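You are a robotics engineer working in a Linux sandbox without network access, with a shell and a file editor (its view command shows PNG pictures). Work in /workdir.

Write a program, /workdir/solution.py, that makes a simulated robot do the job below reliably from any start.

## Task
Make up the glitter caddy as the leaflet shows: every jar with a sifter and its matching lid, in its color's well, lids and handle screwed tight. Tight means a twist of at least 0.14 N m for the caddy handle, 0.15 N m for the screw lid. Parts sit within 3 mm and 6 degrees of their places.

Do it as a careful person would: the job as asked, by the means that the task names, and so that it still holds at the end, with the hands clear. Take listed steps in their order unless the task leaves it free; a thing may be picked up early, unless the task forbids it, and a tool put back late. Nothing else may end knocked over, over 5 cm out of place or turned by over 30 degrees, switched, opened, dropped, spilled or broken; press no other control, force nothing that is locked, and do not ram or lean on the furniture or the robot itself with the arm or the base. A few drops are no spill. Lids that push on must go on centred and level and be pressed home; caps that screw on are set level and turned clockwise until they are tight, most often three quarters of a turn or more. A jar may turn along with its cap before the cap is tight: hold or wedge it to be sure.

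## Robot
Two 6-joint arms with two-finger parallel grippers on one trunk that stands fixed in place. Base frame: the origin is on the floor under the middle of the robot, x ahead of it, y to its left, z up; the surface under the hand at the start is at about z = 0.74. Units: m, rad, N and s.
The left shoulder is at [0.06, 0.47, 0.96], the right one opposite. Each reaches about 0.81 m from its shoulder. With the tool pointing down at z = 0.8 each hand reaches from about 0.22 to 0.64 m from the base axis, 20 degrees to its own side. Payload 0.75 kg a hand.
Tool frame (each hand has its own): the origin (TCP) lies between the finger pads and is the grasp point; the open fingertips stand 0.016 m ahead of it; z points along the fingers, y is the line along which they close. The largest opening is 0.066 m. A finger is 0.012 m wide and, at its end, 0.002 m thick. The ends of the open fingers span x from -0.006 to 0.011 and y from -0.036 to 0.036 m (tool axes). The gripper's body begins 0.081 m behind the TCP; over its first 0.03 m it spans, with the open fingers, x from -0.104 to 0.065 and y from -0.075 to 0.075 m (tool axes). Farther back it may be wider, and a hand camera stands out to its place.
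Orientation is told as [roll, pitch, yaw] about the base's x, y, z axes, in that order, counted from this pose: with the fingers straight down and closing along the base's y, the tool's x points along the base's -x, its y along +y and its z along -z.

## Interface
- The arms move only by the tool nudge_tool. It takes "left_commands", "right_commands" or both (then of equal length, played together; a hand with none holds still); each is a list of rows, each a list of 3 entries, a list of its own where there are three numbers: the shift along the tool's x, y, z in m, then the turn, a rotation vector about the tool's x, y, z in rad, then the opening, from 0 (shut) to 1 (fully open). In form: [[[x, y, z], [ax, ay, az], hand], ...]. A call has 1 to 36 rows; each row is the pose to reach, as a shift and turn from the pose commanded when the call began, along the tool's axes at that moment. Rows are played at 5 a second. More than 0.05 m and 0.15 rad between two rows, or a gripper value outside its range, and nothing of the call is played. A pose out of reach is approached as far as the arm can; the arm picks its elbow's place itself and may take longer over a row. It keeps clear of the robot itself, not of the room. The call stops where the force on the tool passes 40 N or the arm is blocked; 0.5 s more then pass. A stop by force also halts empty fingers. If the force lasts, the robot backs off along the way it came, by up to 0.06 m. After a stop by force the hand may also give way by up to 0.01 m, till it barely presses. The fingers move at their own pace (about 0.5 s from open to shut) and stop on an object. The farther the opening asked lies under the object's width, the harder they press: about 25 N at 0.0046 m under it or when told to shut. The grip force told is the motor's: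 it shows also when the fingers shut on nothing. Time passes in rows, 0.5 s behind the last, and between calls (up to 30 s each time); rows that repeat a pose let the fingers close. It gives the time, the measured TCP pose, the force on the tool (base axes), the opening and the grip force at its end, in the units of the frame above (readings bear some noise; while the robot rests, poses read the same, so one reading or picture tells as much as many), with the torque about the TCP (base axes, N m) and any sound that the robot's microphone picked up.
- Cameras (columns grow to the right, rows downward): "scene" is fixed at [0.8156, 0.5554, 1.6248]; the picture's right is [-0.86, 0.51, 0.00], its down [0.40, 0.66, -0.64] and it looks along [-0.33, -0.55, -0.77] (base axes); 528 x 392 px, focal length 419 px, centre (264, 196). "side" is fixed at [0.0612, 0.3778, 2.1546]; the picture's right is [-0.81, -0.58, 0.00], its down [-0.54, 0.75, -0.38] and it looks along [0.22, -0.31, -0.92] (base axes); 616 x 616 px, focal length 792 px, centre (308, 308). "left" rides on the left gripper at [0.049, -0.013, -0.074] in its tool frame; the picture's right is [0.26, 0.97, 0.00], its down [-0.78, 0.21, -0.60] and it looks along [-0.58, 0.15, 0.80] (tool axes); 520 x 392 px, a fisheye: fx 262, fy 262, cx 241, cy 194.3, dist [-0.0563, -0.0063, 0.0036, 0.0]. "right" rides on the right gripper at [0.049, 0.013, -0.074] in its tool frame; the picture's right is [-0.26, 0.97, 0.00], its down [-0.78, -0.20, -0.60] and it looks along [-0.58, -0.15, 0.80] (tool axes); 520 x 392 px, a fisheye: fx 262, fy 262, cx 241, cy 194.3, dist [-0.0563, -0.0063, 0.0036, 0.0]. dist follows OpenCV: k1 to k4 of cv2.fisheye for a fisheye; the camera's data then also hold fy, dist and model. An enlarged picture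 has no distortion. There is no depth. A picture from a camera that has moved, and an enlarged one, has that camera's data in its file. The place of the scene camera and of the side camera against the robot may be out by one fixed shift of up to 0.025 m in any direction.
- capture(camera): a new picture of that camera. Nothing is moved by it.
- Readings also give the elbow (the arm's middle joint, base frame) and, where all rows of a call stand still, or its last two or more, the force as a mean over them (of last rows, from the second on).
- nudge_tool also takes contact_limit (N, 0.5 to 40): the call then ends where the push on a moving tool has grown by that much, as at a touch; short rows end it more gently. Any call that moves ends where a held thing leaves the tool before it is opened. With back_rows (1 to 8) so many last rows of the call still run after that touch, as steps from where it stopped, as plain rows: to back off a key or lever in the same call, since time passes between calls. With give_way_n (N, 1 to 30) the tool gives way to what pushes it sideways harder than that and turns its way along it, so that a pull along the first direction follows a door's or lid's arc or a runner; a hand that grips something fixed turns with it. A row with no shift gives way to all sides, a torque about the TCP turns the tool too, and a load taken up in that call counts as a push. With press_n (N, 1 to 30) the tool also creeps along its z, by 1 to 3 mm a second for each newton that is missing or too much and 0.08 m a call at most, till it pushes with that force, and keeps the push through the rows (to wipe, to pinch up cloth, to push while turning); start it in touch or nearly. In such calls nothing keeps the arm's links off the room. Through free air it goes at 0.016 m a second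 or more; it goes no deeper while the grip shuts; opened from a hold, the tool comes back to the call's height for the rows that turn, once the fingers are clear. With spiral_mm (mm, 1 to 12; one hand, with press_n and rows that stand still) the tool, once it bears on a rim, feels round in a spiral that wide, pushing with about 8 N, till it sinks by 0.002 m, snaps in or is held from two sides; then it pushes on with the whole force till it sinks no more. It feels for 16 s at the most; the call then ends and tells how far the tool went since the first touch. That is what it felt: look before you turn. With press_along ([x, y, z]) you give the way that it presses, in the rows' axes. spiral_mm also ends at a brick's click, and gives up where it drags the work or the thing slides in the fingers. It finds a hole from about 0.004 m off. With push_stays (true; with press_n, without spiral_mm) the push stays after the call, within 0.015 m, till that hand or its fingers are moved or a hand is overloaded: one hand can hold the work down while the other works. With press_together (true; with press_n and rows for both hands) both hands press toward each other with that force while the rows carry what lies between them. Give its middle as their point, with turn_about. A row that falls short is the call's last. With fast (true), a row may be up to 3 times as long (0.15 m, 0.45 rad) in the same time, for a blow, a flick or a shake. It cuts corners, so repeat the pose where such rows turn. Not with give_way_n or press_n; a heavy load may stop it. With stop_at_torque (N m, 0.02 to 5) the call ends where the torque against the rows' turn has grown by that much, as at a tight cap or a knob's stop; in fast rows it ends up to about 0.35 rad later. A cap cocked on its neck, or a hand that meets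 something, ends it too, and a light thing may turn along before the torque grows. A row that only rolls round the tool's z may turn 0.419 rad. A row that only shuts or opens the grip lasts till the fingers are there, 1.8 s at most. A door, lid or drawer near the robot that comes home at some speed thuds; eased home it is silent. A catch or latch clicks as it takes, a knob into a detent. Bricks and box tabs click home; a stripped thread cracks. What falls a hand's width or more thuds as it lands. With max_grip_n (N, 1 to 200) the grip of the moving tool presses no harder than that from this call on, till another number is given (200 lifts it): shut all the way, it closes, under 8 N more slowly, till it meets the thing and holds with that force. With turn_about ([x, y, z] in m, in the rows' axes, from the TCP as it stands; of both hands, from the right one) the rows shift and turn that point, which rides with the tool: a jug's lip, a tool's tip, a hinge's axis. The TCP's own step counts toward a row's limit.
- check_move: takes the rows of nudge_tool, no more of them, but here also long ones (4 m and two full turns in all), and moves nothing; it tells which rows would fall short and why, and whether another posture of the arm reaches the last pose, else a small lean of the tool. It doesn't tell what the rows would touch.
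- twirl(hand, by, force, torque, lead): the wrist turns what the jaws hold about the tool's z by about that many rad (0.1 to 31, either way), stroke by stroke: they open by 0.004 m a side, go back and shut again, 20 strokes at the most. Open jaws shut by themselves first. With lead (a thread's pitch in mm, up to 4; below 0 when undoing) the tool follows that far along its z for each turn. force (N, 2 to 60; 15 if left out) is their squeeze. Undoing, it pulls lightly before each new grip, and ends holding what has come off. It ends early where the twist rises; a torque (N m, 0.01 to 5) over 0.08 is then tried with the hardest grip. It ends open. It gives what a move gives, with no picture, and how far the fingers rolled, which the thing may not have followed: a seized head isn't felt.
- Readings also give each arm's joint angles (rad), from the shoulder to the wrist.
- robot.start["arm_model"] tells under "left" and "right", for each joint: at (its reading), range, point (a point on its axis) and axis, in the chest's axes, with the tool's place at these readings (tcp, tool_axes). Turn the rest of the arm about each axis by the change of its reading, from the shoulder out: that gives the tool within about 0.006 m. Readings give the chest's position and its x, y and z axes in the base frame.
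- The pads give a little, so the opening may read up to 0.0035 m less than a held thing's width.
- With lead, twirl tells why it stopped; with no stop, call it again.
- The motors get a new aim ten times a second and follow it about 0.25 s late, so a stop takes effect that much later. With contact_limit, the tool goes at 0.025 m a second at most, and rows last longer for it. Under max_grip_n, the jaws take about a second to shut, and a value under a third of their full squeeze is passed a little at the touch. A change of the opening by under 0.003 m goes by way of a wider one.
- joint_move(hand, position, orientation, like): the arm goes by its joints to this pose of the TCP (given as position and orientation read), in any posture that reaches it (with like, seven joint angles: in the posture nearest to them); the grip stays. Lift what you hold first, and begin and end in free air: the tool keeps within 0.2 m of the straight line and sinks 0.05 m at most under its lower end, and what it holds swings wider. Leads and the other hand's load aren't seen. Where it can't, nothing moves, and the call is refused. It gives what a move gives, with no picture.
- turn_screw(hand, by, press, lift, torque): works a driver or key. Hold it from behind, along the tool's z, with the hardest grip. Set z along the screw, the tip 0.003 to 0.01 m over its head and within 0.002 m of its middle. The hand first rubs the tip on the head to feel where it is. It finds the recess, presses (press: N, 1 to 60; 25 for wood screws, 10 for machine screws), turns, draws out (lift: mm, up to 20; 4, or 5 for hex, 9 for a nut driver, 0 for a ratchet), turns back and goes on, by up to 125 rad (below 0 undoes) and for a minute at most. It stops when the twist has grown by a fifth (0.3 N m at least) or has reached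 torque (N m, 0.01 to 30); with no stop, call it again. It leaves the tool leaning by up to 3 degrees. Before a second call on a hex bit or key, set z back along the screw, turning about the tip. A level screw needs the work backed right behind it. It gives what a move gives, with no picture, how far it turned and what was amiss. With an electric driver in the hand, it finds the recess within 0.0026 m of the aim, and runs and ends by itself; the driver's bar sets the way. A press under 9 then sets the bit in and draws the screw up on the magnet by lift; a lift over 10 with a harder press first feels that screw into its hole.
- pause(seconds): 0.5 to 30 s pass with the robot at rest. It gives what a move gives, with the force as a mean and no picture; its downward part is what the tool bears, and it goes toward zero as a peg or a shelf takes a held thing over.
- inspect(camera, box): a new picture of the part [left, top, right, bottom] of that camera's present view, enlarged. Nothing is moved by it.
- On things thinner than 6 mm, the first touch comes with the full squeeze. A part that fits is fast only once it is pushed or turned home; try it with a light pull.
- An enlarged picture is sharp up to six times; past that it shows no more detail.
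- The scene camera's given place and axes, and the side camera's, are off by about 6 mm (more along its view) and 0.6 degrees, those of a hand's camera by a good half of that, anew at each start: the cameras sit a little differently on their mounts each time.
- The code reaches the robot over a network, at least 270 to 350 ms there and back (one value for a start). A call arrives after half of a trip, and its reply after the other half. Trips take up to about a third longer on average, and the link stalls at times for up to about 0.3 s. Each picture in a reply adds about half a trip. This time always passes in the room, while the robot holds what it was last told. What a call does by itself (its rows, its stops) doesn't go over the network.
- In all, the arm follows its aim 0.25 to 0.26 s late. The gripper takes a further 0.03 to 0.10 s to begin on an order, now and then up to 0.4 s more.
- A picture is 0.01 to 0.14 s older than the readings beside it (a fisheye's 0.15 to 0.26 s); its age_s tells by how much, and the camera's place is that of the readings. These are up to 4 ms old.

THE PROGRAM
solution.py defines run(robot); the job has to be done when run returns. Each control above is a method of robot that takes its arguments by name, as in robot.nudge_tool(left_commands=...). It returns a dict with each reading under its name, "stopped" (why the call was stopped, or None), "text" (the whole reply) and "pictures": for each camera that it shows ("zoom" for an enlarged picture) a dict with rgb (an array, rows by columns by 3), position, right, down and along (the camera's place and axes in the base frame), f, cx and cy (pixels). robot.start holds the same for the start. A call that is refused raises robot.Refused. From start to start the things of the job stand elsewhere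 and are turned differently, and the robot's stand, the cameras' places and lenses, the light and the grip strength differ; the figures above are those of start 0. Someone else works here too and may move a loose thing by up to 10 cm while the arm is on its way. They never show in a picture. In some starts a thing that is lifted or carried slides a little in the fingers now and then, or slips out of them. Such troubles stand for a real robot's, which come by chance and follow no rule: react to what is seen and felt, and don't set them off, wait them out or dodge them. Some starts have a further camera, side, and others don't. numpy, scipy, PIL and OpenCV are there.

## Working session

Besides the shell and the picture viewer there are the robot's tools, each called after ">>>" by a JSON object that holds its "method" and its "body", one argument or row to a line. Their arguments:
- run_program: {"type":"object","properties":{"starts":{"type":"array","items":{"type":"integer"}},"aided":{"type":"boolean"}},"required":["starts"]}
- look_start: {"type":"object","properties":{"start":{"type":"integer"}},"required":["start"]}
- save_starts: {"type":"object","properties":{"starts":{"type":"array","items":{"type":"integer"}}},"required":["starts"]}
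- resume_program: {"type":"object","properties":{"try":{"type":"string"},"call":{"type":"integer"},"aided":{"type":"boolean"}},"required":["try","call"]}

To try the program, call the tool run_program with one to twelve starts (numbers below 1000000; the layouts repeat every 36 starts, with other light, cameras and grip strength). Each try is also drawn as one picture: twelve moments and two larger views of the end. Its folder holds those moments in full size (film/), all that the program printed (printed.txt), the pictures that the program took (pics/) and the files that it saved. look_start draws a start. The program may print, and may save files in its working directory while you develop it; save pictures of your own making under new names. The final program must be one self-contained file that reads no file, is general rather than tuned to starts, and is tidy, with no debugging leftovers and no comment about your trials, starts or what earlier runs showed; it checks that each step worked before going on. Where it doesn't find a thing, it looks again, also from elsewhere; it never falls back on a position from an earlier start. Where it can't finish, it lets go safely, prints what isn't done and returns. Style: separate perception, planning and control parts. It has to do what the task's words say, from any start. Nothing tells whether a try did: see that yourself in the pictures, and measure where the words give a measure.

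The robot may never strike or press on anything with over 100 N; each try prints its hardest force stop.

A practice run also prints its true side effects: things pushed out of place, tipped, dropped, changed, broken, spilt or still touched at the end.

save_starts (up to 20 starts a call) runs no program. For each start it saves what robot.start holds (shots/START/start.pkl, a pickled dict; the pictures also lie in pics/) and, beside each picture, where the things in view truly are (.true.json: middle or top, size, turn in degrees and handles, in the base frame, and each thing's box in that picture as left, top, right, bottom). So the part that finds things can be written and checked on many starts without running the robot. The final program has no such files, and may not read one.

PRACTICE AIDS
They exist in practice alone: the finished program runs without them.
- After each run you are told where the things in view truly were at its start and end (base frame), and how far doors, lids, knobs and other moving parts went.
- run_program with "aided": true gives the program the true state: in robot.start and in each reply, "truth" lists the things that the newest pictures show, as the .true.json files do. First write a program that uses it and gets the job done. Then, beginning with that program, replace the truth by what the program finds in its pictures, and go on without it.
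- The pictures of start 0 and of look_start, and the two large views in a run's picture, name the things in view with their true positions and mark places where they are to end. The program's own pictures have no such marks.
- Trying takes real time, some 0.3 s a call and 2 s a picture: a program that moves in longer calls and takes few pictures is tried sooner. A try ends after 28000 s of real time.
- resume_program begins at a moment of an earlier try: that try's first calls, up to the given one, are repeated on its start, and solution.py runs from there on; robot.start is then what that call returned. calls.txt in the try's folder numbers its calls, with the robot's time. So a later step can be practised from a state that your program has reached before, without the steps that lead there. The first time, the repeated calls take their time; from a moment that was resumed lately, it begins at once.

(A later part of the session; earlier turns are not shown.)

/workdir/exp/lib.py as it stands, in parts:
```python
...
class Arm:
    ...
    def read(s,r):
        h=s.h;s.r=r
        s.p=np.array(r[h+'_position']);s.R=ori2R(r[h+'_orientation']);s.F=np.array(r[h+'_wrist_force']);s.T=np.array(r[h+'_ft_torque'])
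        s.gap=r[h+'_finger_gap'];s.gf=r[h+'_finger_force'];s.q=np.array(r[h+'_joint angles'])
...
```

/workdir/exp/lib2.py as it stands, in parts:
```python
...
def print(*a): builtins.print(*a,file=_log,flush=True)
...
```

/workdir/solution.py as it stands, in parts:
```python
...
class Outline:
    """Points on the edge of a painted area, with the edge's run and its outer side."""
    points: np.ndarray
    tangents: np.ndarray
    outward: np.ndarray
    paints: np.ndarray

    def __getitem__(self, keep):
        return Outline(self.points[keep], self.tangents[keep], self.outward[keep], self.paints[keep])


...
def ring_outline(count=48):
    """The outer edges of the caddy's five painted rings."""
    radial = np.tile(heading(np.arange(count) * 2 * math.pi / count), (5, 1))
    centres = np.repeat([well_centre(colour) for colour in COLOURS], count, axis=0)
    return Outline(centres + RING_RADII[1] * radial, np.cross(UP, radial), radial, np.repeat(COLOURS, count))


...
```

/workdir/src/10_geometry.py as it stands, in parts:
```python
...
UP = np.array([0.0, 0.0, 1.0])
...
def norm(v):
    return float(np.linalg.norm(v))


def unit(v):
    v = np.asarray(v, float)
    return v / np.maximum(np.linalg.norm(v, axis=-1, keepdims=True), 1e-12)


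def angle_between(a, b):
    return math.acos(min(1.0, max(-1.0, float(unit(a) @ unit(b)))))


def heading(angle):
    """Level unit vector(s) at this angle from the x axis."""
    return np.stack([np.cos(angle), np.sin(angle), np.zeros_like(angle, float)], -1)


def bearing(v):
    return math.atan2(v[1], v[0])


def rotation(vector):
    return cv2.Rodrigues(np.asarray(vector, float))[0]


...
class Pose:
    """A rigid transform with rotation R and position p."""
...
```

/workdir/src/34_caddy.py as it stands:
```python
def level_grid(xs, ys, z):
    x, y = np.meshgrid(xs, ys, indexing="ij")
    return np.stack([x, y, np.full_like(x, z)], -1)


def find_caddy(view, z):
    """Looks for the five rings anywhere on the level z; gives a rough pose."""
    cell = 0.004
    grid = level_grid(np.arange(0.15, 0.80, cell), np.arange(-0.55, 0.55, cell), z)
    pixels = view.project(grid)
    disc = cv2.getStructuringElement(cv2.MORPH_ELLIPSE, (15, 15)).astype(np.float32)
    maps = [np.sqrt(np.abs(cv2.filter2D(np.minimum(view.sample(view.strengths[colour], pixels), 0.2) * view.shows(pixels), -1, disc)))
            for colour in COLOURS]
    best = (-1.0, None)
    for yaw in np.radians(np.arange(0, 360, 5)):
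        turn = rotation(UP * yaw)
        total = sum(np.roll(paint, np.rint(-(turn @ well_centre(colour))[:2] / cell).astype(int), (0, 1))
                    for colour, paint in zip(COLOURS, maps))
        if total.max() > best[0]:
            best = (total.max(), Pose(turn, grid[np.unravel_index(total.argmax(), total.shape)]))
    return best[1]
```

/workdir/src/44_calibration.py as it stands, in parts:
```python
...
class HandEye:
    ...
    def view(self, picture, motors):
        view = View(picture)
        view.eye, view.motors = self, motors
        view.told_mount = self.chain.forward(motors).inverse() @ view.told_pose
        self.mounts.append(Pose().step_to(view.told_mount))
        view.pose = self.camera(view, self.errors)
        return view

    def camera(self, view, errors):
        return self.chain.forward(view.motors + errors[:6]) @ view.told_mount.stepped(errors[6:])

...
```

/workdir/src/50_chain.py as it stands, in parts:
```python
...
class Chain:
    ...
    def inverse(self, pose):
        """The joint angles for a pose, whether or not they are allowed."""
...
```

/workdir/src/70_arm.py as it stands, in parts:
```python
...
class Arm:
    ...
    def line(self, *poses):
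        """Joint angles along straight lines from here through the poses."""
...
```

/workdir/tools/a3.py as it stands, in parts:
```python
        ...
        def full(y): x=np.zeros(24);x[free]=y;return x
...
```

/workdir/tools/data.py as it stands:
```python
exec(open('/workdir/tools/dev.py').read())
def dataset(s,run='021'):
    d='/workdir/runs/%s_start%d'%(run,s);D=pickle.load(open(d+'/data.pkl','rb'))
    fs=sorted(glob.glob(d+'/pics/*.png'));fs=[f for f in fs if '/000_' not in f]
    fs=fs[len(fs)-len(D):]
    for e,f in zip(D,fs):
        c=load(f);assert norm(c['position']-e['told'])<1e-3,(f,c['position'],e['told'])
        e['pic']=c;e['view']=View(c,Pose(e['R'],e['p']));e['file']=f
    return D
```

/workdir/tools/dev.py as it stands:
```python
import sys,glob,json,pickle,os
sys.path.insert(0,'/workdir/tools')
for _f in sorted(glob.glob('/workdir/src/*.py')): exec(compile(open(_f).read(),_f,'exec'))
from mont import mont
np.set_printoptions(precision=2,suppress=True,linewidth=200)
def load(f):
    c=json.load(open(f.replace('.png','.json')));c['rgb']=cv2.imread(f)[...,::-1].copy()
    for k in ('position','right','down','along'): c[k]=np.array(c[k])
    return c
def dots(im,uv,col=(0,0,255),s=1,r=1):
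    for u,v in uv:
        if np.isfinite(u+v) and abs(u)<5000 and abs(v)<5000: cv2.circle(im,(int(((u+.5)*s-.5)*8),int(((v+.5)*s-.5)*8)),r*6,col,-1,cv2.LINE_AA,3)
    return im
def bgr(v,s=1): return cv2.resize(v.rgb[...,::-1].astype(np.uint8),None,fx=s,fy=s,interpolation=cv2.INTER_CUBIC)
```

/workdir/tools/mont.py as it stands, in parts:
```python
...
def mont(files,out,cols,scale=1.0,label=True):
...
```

View /workdir/view/a.png

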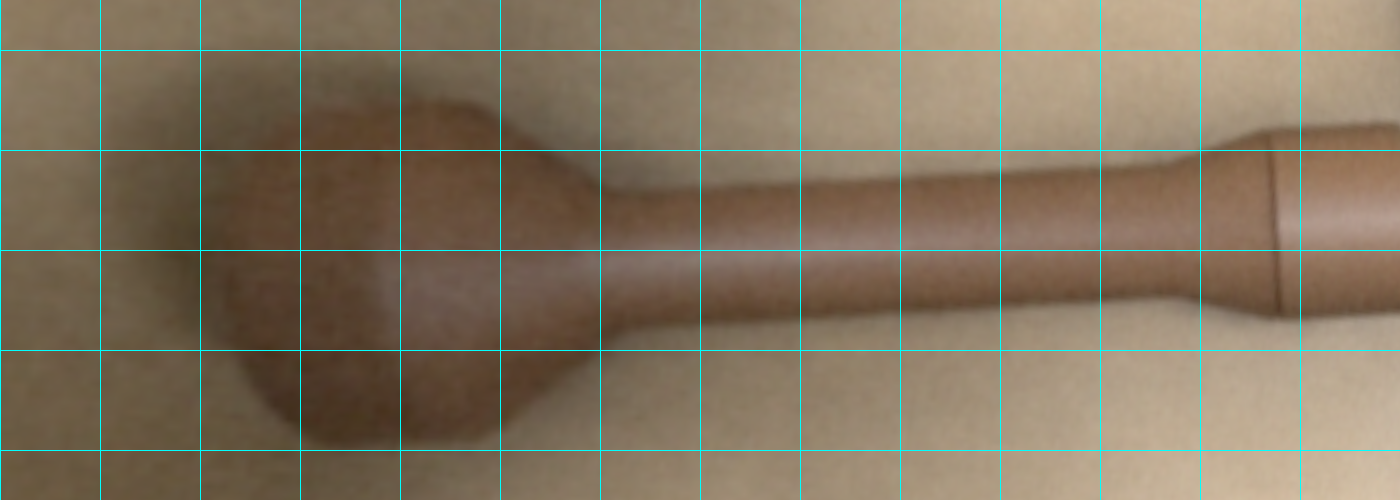

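```bash
cd /workdir && cp -r src exp/src_old && cat > src/20_parts.py <<'E'
# ======================================================================
# The parts
# ======================================================================

COLOURS = ("pink", "gold", "green", "blue", "purple")  # anticlockwise round the caddy

WELL_CIRCLE = 0.062
RING_RADIUS = 0.0315
CADDY_HEIGHT = 0.022
CADDY_RADIUS = 0.100


def well_centre(colour):
    """Middle of a well's mouth in the caddy's frame, whose origin is at the stud's root."""
    return WELL_CIRCLE * heading(2 * math.pi * COLOURS.index(colour) / 5)


class Shape:
    """A solid of revolution about z, with its origin at half height.

    body is its outer profile, paint that of what shows its colour, and marks are
    further visible circles: all (radius, height over the foot) in millimetres."""

    def __init__(self, name, body, paint=None, marks=()):
        self.name = name
        self.length = body[-1][1] / 1000
        self.body, self.paint, self.marks = (np.reshape(profile, (-1, 2)) / 1000 - [0, self.length / 2]
                                             for profile in (body, paint or body, marks))
        self.radius = self.body[:, 0].max()

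    def depth(self, axis):
        """How far its lowest point lies under its middle."""
        return float(np.max(self.body @ [norm(axis[:2]), -axis[2]]))


JAR = Shape("jar", [(22, 0), (22, 40), (18, 43.5), (18, 56)],
            paint=[(20.2, 2), (20.2, 39.6), (15, 42.2), (15, 46.2)], marks=[(22, 0), (22, 40), (18, 56)])
SIFTER = Shape("sifter", [(14.5, 0), (14.5, 5.5), (18, 5.6), (18, 15.5)], marks=[(1.8, 15.6)])
LID = Shape("lid", [(23, 0), (23, 22)])
HANDLE = Shape("handle", [(10.5, 0), (10.5, 14), (7.3, 25), (7.3, 82), (17, 95), (17, 102), (12, 109), (5, 112)])


E
cat > src/30_view.py <<'E'
# ======================================================================
# Perception: pictures
# ======================================================================

MAT_CHROMA = np.array([-0.08, -0.05], np.float32)

PAINT_RULES = {
    "pink": lambda a, b: a - np.abs(b),
    "gold": lambda a, b: b - 2.4 * np.abs(a) - 0.04,
    "green": lambda a, b: -a - 2.0 * np.maximum(-b, 0) - 0.5 * np.maximum(b, 0) - 0.05,
    "blue": lambda a, b: -0.55 * a - 0.83 * b - np.abs(0.83 * a - 0.55 * b) - 0.08,
    "purple": lambda a, b: 0.6 * a - 0.8 * b - np.abs(0.8 * a + 0.6 * b),
    "brown": lambda a, b: 2.0 * np.minimum(a - 0.5 * b, b - 0.4 * a),
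}


class View:
    """A picture together with its lens and the pose of its camera."""

    def __init__(self, picture, pose=None, cast=(0.0, 0.0)):
        self.rgb = np.asarray(picture["rgb"], np.uint8)
        self.height, self.width = self.rgb.shape[:2]
        self.f = float(picture["f"])
        self.centre = np.array([picture["cx"], picture["cy"]]) - 0.5
        fisheye = picture.get("model") == "fisheye"
        self.bend = np.r_[np.asarray(picture["dist"], float)[::-1], 1.0] if fisheye else None
        axes = np.column_stack([picture[k] for k in ("right", "down", "along")])
        self.pose = pose or Pose(Rotation.from_matrix(axes).as_matrix(), picture["position"])
        self.cast = np.float32(cast)
        self._paints = {}

    def project(self, points):
        local = (np.asarray(points, float) - self.pose.p) @ self.pose.R
        across, depth = local[..., :2], local[..., 2:]
        if self.bend is None:
            return self.centre + self.f * across / np.maximum(depth, 1e-4)
        radius = np.maximum(np.linalg.norm(across, axis=-1, keepdims=True), 1e-9)
        angle = np.arctan2(radius, depth)
        return self.centre + self.f * angle * np.polyval(self.bend, angle**2) * across / radius

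    def scale(self, point):
        """Pixels to a metre at this point."""
        sight = point - self.pose.p
        return self.f / (norm(sight) if self.bend is not None else max(sight @ self.pose.z, 0.01))

    def shows(self, pixels, margin=0.0):
        limit = np.array([self.width - 1, self.height - 1]) - margin
        return np.all((pixels >= margin) & (pixels <= limit), axis=-1)

    def shows_clearly(self, pixels):
        return self.shows(pixels, 3) & (self.sample(self.blind, pixels) == 0)

    @staticmethod
    def sample(image, pixels):
        grid = np.clip(pixels, -1e4, 1e4).astype(np.float32)
        values = cv2.remap(image, grid.reshape(-1, *grid.shape[-2:]), None, cv2.INTER_LINEAR,
                           borderMode=cv2.BORDER_REPLICATE)
        return values.reshape(grid.shape[:-1] + image.shape[2:])

    @cached_property
    def levels(self):
        """Logarithms of the colours."""
        return np.log(cv2.GaussianBlur(np.float32(self.rgb), (0, 0), 0.7 if self.bend is not None else 1.0) + 8)

    @property
    def chroma(self):
        """Red against green and yellow against blue; shadows hardly change them."""
        red, green, blue = cv2.split(self.levels)
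        return red - green - self.cast[0], (red + green) / 2 - blue - self.cast[1]

    def paint(self, name):
        """How strongly every pixel shows a paint."""
        if name not in self._paints:
            a, b = self.chroma
            if name == "white":
                self._paints[name] = 0.4 * self.levels[..., 2] - 0.6 * np.minimum(np.hypot(a - 0.02, b - 0.07), 0.3)
            else:
                self._paints[name] = np.clip(PAINT_RULES[name](a, b), 0, 0.45)
        return self._paints[name]

    @cached_property
    def blind(self):
        """Where the black fingers or the rim of the lens hide the room."""
        colours = cv2.blur(self.rgb, (3, 3))
        dark = (colours.max(axis=2) < 48) & (np.ptp(colours, axis=2) < 14)
        dark = cv2.morphologyEx(dark.astype(np.uint8), cv2.MORPH_OPEN, np.ones((5, 5), np.uint8))
        return cv2.dilate(dark, np.ones((5, 5), np.uint8))


E
cat > src/32_fit.py <<'E'
# ======================================================================
# Perception: fitting the outline of a known shape to pictures
# ======================================================================

@dataclass
class Edge:
    """A run of points on a model's edge; paint is what ends there, if anything does."""
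    points: np.ndarray
    tangents: np.ndarray
    outward: np.ndarray
    paint: str = None


def ring_edges(eye):
    """The outer edges of the caddy's five painted rings."""
    radial = heading(np.linspace(0, 2 * math.pi, 64, endpoint=False))
    return [Edge(well_centre(colour) + RING_RADIUS * radial, np.cross(UP, radial), radial, colour) for colour in COLOURS]


def shape_edges(shape, paint, eye, spacing=0.0015):
    """The silhouette, creases and marks of a shape as seen from a point in its own frame."""
    radii, heights = shape.paint.T
    faces = np.r_[[[0.0, -1.0]], unit(np.diff(shape.paint, axis=0))[:, ::-1] * [1, -1], [[0.0, 1.0]]]
    runs = []

    def circle(radius, height):
        radial = heading(np.linspace(0, 2 * math.pi, max(20, int(2 * math.pi * radius / spacing)), endpoint=False))
        return radial, radius * radial + height * UP, radial[:, [1, 0, 2]] * [-1, 1, 0]

    for k, (radius, height) in enumerate(shape.paint):
        radial, points, tangents = circle(radius, height)
        normals = faces[k:k + 2, :1, None] * radial + faces[k:k + 2, 1:, None] * UP
        facing = (np.sum(normals * (eye - points), axis=2) > 0).sum(axis=0)
        keep = (facing == 1) | ((facing == 2) & (faces[k] @ faces[k + 1] < 0.6))
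        runs.append(np.c_[points, tangents, normals.sum(axis=0), facing == 1][keep])
    for low, high, (out, up) in zip(shape.paint, shape.paint[1:], faces[1:]):
        cosine = (low[0] - up / out * (eye[2] - low[1])) / max(norm(eye[:2]), 1e-6)
        section = np.linspace(low, high, int(norm(high - low) / spacing) + 2)[1:-1]
        for side in (-1, 1) if abs(cosine) < 1 else ():
            plane = np.array([heading(bearing(eye) + side * math.acos(cosine)), UP])
            runs.append(np.c_[section @ plane, np.tile(np.r_[unit(high - low) @ plane, [out, up] @ plane, 1], (len(section), 1))])
    for radius, height in shape.marks:
        radial, points, tangents = circle(radius, height)
        runs.append(np.c_[points, tangents, radial, np.zeros(len(points))])

    table = np.concatenate(runs)
    sight = table[:, :3] - eye
    shares = (heights - eye[2]) / np.where(np.abs(sight[:, 2:]) < 1e-6, 1e-6, sight[:, 2:])
    through = np.linalg.norm(eye[:2] + shares[..., None] * sight[:, None, :2], axis=2) < radii - 0.0002
    seen = ~np.any(through & (shares < 1), axis=1)
    rim = (table[:, 9] > 0) & ~through.any(axis=1)
    return [Edge(*np.hsplit(table[chosen, :9], 3), name)
            for chosen, name in ((seen & rim, paint), (seen & ~rim, None)) if chosen.any()]


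class Evidence:
    """For each point of some edges: how edge-like a picture is at each distance across it."""

    STEPS = 20

    def __init__(self, view, edges, pose, reach):
        points = pose @ np.concatenate([edge.points for edge in edges])
        tangents, outward = (np.concatenate([getattr(edge, key) for edge in edges]) @ pose.R.T
                             for key in ("tangents", "outward"))
        across = unit(np.cross(tangents, points - view.pose.p))
        across *= np.where(np.sum(across * outward, axis=1) < 0, -1, 1)[:, None]
        self.levers = np.c_[across, np.cross(points - pose.p, across)]

        pixels = view.project(points)
        stride = reach / self.STEPS
        offsets = np.arange(-self.STEPS - 12, self.STEPS + 13)[:, None]
        lines = pixels[:, None] + offsets * (view.project(points + stride * across) - pixels)[:, None]
        blur = max(0.8, 1.0 / (stride * view.scale(pose.p)))
        slope = ndimage.gaussian_filter(view.sample(view.levels, lines), (1, blur, 0), order=(0, 1, 0), truncate=2.5)
        grey = slope.mean(axis=2, keepdims=True)
        contrast = 2.5 * blur * np.linalg.norm(slope - 0.7 * grey, axis=2)
        response = contrast / (ndimage.maximum_filter1d(contrast, 1 + 2 * int(3 * blur), axis=1) + 0.06)

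        self.weights, self.painted = np.full(len(points), 0.6), np.zeros(len(points), bool)
        bounds = np.cumsum([0] + [len(edge.points) for edge in edges])
        width = int(np.clip(0.002 / stride, 2, 12))
        for edge, rows in zip(edges, map(slice, bounds, bounds[1:])):
            if edge.paint:
                strength = view.sample(view.paint(edge.paint), lines[rows])
                drop = ndimage.correlate1d(strength, np.r_[np.ones(width), 0, -np.ones(width)] / width, axis=1)
                response[rows] *= 0.25 + 0.75 * np.clip(drop / 0.1, 0, 1)
                self.weights[rows], self.painted[rows] = 1.0, True
        self.seen = view.shows(pixels, 3) & view.shows_clearly(lines[:, -12])
        self.response = np.pad(ndimage.gaussian_filter1d(response, 1.0, axis=1)[:, 13:-13], ((0, 0), (1, 1)))


@dataclass
class Fit:
    pose: Pose
    support: float  # how well the visible silhouette lies on edges of its paint, 0 to 1
    visible: float  # how many whole silhouettes the pictures show of it


def fit_edges(views, edges_from, start, spread, reaches):
    """Moves a pose till its model's edges lie on those of the pictures.

    The rows of spread are the shifts and turns (base axes) by which the pose may be off."""
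    random = np.random.default_rng(0)
    spread = np.asarray(spread, float)
    pose, moved = start, np.zeros(len(spread))
    for reach in reaches:
        found = [Evidence(view, edges_from(pose.inverse() @ view.pose.p), pose, reach) for view in views]
        levers, response, weights, painted, seen = (np.concatenate([getattr(item, key) for item in found])
                                                    for key in ("levers", "response", "weights", "painted", "seen"))
        visible = len(views) * seen[painted].mean()
        if np.sum(seen & painted) < 15:
            return Fit(pose, 0.0, visible)
        gains, response, weights, painted = levers[seen] @ spread.T / reach, response[seen], weights[seen], painted[seen]
        scatter = np.linalg.cholesky(np.linalg.inv(np.eye(len(spread)) + 10 * gains.T @ gains / len(gains)))
        rows, step = np.arange(len(gains)), np.zeros(len(spread))

        def responses(steps):
            return response[rows, np.clip(np.rint((steps @ gains.T + 1) * Evidence.STEPS).astype(int), 0, 2 * Evidence.STEPS)]

        for size, count, best in ((1.0, 300, 1), (0.4, 150, 4), (0.15, 100, 8), (0.06, 100, 12)):
            steps = np.r_[[step], step + size * random.standard_normal((count, len(spread))) @ scatter.T]
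            merit = responses(steps) @ weights / weights.sum() - 0.003 * np.sum((moved + steps) ** 2, axis=1)
            step = steps[np.argsort(-merit)[:best]].mean(axis=0)
        moved = moved + step
        pose = Pose(rotation(moved @ spread[:, 3:]) @ start.R, start.p + moved @ spread[:, :3])
    return Fit(pose, float(responses(step)[painted].mean()), visible)


def freedom(level, height, tilt=0.0, yaw=0.0):
    sizes = np.array([level, level, height, tilt, tilt, yaw])
    return np.diag(sizes)[sizes > 0]


E
sed -i 's/view.strengths\[colour\]/view.paint(colour)/' src/34_caddy.py
cat >> tools/data.py <<'E'
import time
from functools import partial
def balance(D):
    for a in (0,1):
        idx=[i for i,d in enumerate(D) if d['tag']=='survey'];k=idx[4];part=D[:k] if a==0 else D[k:];o=[]
        for d in part:
            if d['tag']=='survey':
                A,B=d['view'].chroma;v=d['view'];m=(np.abs(A+.08)<.08)&(np.abs(B+.06)<.12)&(v.rgb.min(2)>80)&(v.rgb.max(2)<190)
                if m.sum()>9000:o.append((np.median(A[m]),np.median(B[m])))
        c=np.median(o,0)-MAT_CHROMA
        for d in part: d['view'].cast=np.float32(c)
def ident(truth):
    out=[];nj=nl=0
    for t in truth:
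        n=t['name']
        if 'jar' in n: out.append((JAR,COLOURS[nj],t));nj+=1
        elif 'lid' in n: out.append((LID,COLOURS[nl],t));nl+=1
        elif n=='sifter': out.append((SIFTER,'white',t))
        elif 'handle' in n: out.append((HANDLE,'brown',t))
    return out
def crop(v,shape,paint,pose,size=300,txt='',r=None,edges=None):
    r=r or (.065 if shape is HANDLE else .04);c=v.project(pose.p);h=r*v.scale(pose.p);s=size/2/h
    M=np.array([[s,0,size/2-s*c[0]],[0,s,size/2-s*c[1]]]);im=cv2.warpAffine(v.rgb[...,::-1].copy(),M,(size,size),flags=cv2.INTER_CUBIC)
    im=(255*(im/255)**.7).astype(np.uint8)
    for e in (edges or partial(shape_edges,shape,paint))(pose.inverse()@v.pose.p):
        for u in v.project(pose@e.points)@M[:,:2].T+M[:,2]:
            if np.abs(u).max()<3000: cv2.circle(im,tuple((u*8).astype(int)),6,(0,0,255) if e.paint else (0,255,255),-1,cv2.LINE_AA,3)
    cv2.putText(im,txt,(2,12),0,.42,(255,255,255));return im
E
cat > tools/f1.py <<'E'
exec(open('/workdir/tools/data.py').read())
ims=[]
for s in map(int,sys.argv[1:]):
    D=dataset(s);balance(D);S=[d['view'] for d in D if d['tag']=='survey']
    for shape,paint,t in ident(D[0]['truth']):
        P=np.array(t['centre']);hv=[d['view'] for d in D if d['tag']==t['name'] and norm(d['P']-P)<.005]
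        if not hv or t['tilt']>37: continue
        sv=[v for v in S if v.shows_clearly(v.project(P[None]))[0]]
        o=''
        for vs in (sv,hv,sv+hv):
            t0=time.time();F=fit_edges(vs,partial(shape_edges,shape,paint),Pose(None,P),freedom(.008,.004,.2),[.016,.008,.004,.003])
            o+=' | %d %s t%4.1f s%.2f %.2fs'%(len(vs),np.array2string((F.pose.p-P)*1000,formatter={'float':'{:5.1f}'.format}),np.degrees(angle_between(F.pose.z,UP)),F.support,time.time()-t0)
            if vs is hv: ims.append(crop(hv[0],shape,paint,F.pose,300,'%d t%d'%(s,t['tilt'])))
        print('%-6s %-6s t%2d'%(shape.name,paint,t['tilt']),o)
mont(ims,'view/a.png',6)
E
python3 tools/f1.py 4 7
```

```text
sifter white  t28  | 2 [ -0.1   2.4  -0.5] t 8.6 s0.66 0.04s | 1 [ -0.1   2.7  -3.4] t 8.6 s0.57 0.04s | 3 [ -0.2   2.3  -1.7] t 7.8 s0.61 0.04s
jar    pink   t 0  | 2 [  0.8   3.1   0.5] t 0.1 s0.58 0.07s | 1 [  3.2   1.4   1.4] t17.3 s0.53 0.05s | 3 [  0.7   2.8   1.7] t 1.0 s0.56 0.10s
sifter white  t22  | 1 [ -1.4   1.2  -3.2] t 6.7 s0.70 0.01s | 1 [  0.1   1.2  -2.3] t12.0 s0.65 0.04s | 2 [ -0.5   1.4  -2.1] t 9.6 s0.64 0.03s
jar    gold   t 0  | 4 [ -1.3   4.5  -0.2] t 1.5 s0.46 0.15s | 1 [  1.7   4.3  -8.5] t12.8 s0.35 0.06s | 5 [ -1.2   4.5   0.2] t 2.3 s0.43 0.17s
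sifter white  t 0  | 4 [ -0.3   4.1   0.5] t 3.2 s0.66 0.05s | 1 [ -0.1   4.0  -1.8] t 1.7 s0.72 0.04s | 5 [ -0.6   3.9  -0.1] t 1.4 s0.64 0.06s
sifter white  t 0  | 3 [  5.3   5.4  -0.9] t 6.9 s0.66 0.05s | 1 [  4.6   5.0  -2.1] t 2.4 s0.71 0.04s | 4 [  4.4   5.1  -0.7] t 2.7 s0.63 0.05s
jar    blue   t 0  | 4 [  0.9   4.1  -0.0] t 0.3 s0.59 0.14s | 1 [  0.8   3.9  -1.9] t 1.3 s0.38 0.06s | 5 [  0.8   4.1  -0.0] t 0.4 s0.55 0.17s
sifter white  t 0  | 3 [  4.6   2.6  -0.2] t 0.7 s0.72 0.04s | 1 [  4.5   2.1  -1.8] t 1.4 s0.72 0.04s | 4 [  4.3   2.3  -0.8] t 0.4 s0.70 0.05s
jar    purple t12  | 2 [  2.7   1.6   0.2] t11.9 s0.51 0.07s | 1 [ -0.0   4.5  -2.0] t14.9 s0.48 0.05s | 3 [  0.8   1.8  -2.1] t 2.2 s0.49 0.09s
lid    pink   t12  | 3 [  5.5   5.4  -0.9] t11.5 s0.73 0.04s | 1 [  3.2   6.0   2.0] t 6.7 s0.61 0.04s | 4 [  4.4   5.4  -0.5] t 1.6 s0.66 0.05s
lid    gold   t 0  | 3 [  7.0   3.2   0.3] t 5.3 s0.77 0.05s | 1 [  7.2   4.5  -4.3] t 3.4 s0.81 0.04s | 4 [  6.8   3.0  -1.2] t 4.2 s0.71 0.05s
lid    green  t 0  | 2 [  5.7   1.6  -2.2] t 6.8 s0.73 0.03s | 1 [  5.9   0.1   1.5] t26.0 s0.55 0.05s | 3 [  5.7   1.6  -2.5] t 4.4 s0.69 0.04s
lid    blue   t 0  | 3 [  4.7   3.8  -0.9] t 2.6 s0.77 0.05s | 1 [  4.6   3.8  -2.1] t 5.6 s0.77 0.05s | 4 [  5.0   3.9  -2.4] t 1.5 s0.75 0.05s
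sifter white  t 0  | 3 [  0.4   3.4   0.6] t 3.0 s0.64 0.05s | 1 [  0.7   3.2  -1.4] t 2.1 s0.73 0.04s | 4 [  0.6   3.4  -0.2] t 2.4 s0.64 0.05s
jar    pink   t 0  | 3 [  1.4   2.9   0.3] t 0.6 s0.61 0.09s | 1 [  1.0   2.8   3.4] t 2.8 s0.48 0.05s | 4 [  1.1   3.0   1.6] t 1.2 s0.57 0.12s
sifter white  t22  | 2 [ -0.3   1.1  -1.6] t 5.1 s0.56 0.03s | 1 [  0.3   2.1   0.1] t 9.5 s0.76 0.04s | 3 [  0.5   1.6  -0.1] t11.1 s0.63 0.04s
jar    gold   t 0  | 2 [ -0.8   3.5   0.7] t 2.4 s0.43 0.07s | 1 [  1.3   2.8  -6.6] t 7.4 s0.43 0.06s | 3 [ -0.7   3.1   1.7] t 3.0 s0.42 0.09s
sifter white  t 0  | 3 [  0.7   4.3   2.9] t17.3 s0.58 0.04s | 1 [  3.0   3.5  -2.3] t 1.5 s0.70 0.05s | 4 [  1.2   4.2   0.5] t 2.9 s0.53 0.05s
jar    green  t 0  | 2 [  0.6   1.9   1.0] t 1.8 s0.59 0.06s | 1 [  2.2   0.7   1.6] t15.2 s0.61 0.05s | 3 [  0.3   1.7   1.9] t 2.8 s0.56 0.09s
sifter white  t 0  | 4 [  4.8   3.3   1.8] t 1.6 s0.67 0.06s | 1 [  5.4   3.2   0.1] t 9.5 s0.70 0.04s | 5 [  5.0   3.2   1.0] t 2.1 s0.64 0.06s
jar    blue   t 0  | 2 [  0.2   4.3   1.5] t 1.2 s0.56 0.06s | 1 [  2.3   2.9   1.3] t15.7 s0.58 0.06s | 3 [  0.1   4.0   2.4] t 0.7 s0.52 0.09s
sifter white  t 4  | 2 [  5.6   4.9   1.2] t 1.8 s0.57 0.03s | 1 [  5.8   4.6  -0.5] t 2.5 s0.67 0.04s | 3 [  5.5   4.6   0.2] t 3.0 s0.61 0.04s
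jar    purple t 0  | 2 [  0.4   2.1   1.7] t 1.2 s0.49 0.07s | 1 [  1.9   0.2   2.1] t14.6 s0.58 0.06s | 3 [  0.6   1.9   2.5] t 2.5 s0.51 0.09s
handle brown  t 0  | 3 [  3.5   0.5   0.5] t 1.7 s0.39 0.05s | 1 [  4.6   1.2   0.3] t 0.7 s0.63 0.04s | 4 [  3.7   1.1   1.6] t 1.0 s0.42 0.06s
lid    pink   t 0  | 2 [  4.9   2.0   1.6] t 2.8 s0.74 0.03s | 1 [  5.1   1.7  -1.5] t 0.8 s0.77 0.04s | 3 [  4.9   2.0  -0.3] t 3.2 s0.74 0.04s
lid    gold   t 0  | 3 [  3.6   1.7   0.6] t 8.2 s0.62 0.04s | 1 [  4.8   2.3  -3.9] t 1.4 s0.74 0.04s | 4 [  3.8   1.5  -1.2] t 4.4 s0.61 0.05s
lid    green  t 0  | 2 [  5.6   0.9  -0.8] t 7.8 s0.66 0.03s | 1 [  6.7   2.7  -4.4] t 3.0 s0.49 0.04s | 3 [  5.6   1.2  -1.3] t 6.7 s0.62 0.04s
lid    blue   t17  | 3 [  5.6   3.3   0.1] t12.5 s0.73 0.04s | 1 [  7.1   2.3  -0.4] t16.7 s0.74 0.04s | 4 [  6.2   3.3  -1.0] t11.6 s0.67 0.05s
```

View /workdir/view/a.png

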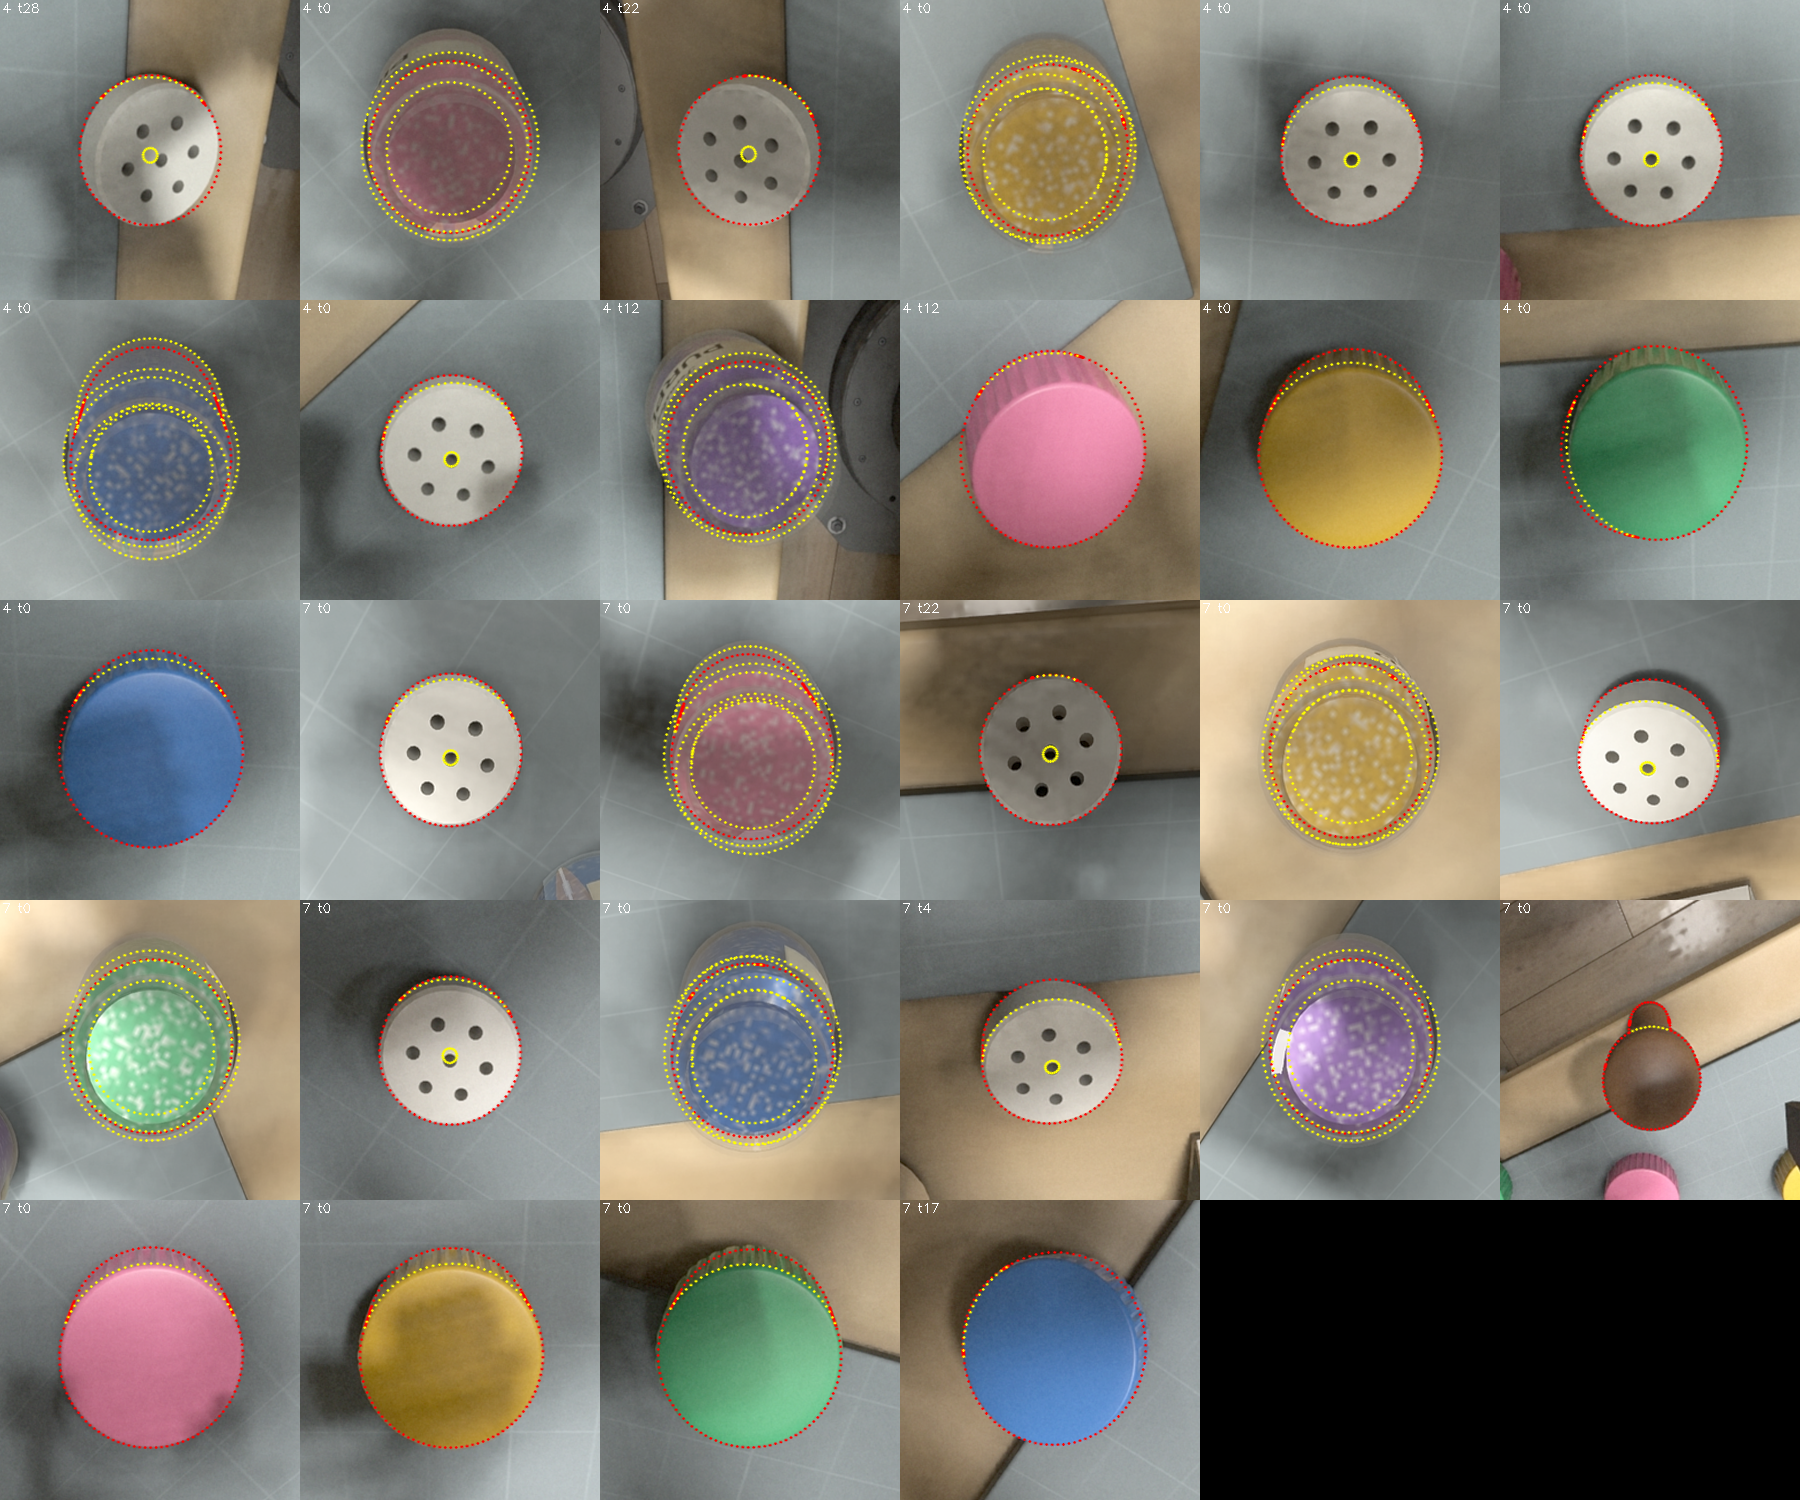

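```bash
cd /workdir && cat > tools/f2.py <<'E'
exec(open('/workdir/tools/data.py').read())
rs=np.arange(0,26,.1)/1000;hs=np.arange(-5,60,.25)/1000;acc={}
for s in (0,4,7,13,18,23):
    D=dataset(s);balance(D);S=[d['view'] for d in D if d['tag'] not in('wide','grip')]
    for shape,paint,t in ident(D[0]['truth']):
        P=np.array(t['centre'])
        if t['tilt']>0 or shape is HANDLE: continue
        sv=[v for v in S if v.shows_clearly(v.project(P+.025*heading(np.arange(6.)))).all() and norm(v.pose.p-P)<.45]
        if not sv: continue
        F=fit_edges(sv,partial(shape_edges,shape,paint),Pose(None,P),freedom(.008,.001),[.016,.008,.004,.003])
        for v in sv:
            if v.scale(P)<2000: continue
            G=fit_edges([v],partial(shape_edges,shape,paint),F.pose,freedom(.0005,0),[.002]).pose
            th=np.linspace(0,6.283,120,endpoint=False);foot=G.p-UP*shape.length/2
            X=foot+rs[None,:,None,None]*heading(th)[None,None]+hs[:,None,None,None]*UP
            L=np.stack([v.sample(v.levels,v.project(x)) for x in X])
            g=np.gradient(L,axis=1).reshape(len(hs),len(rs),24,5,3).mean(3);g=np.linalg.norm(g-.5*g.mean(-1,keepdims=True),axis=-1)
            acc.setdefault(shape.name,[]).append((g/(g+.02)).mean(-1))
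ims=[]
for n,a in acc.items():
    m=np.mean(a,0);print(n,len(a));pk=(m==ndimage.maximum_filter(m,(15,9)))&(m>m.mean()+.5*m.std())
    for i,j in sorted(zip(*np.nonzero(pk)),key=lambda e:-m[e])[:8]: print('  r %.1f h %.1f %.2f'%(rs[j]*1e3,hs[i]*1e3,m[i,j]))
    im=cv2.resize(cv2.applyColorMap(((m-m.min())/np.ptp(m)*255).astype(np.uint8),cv2.COLORMAP_TURBO),None,fx=2,fy=2.5)
    for h in range(0,60,10): cv2.line(im,(0,(h+5)*10),(520,(h+5)*10),(255,255,255))
    for r in range(0,26,5): cv2.line(im,(r*20,0),(r*20,650),(255,255,255))
    ims.append(im[::-1].copy())
mont(ims,'view/a.png',3)
E
time python3 tools/f2.py
```

```text
sifter 13
  r 1.6 h 16.2 0.83
  r 18.1 h 15.0 0.72
  r 0.0 h 11.0 0.69
  r 0.0 h 20.5 0.60
  r 8.2 h 16.2 0.39
  r 10.7 h 16.0 0.37
  r 16.8 h -0.5 0.33
  r 15.9 h -4.8 0.30
jar 23
  r 20.6 h 40.0 0.51
  r 18.7 h 45.2 0.44
  r 15.6 h 46.8 0.42
  r 22.2 h 35.2 0.40
  r 15.8 h 54.8 0.39
  r 0.0 h 47.2 0.38
  r 17.9 h 40.2 0.36
  r 17.1 h 42.0 0.36
lid 7
  r 22.7 h 21.8 0.72
  r 23.7 h 8.0 0.35
  r 15.8 h 37.5 0.22
  r 14.5 h 40.5 0.21
  r 25.9 h 27.8 0.20
  r 0.3 h 46.8 0.20
  r 8.2 h 55.0 0.19
  r 11.8 h 46.2 0.18
real	0m38.315s
user	0m38.448s
sys	0m3.567s
```

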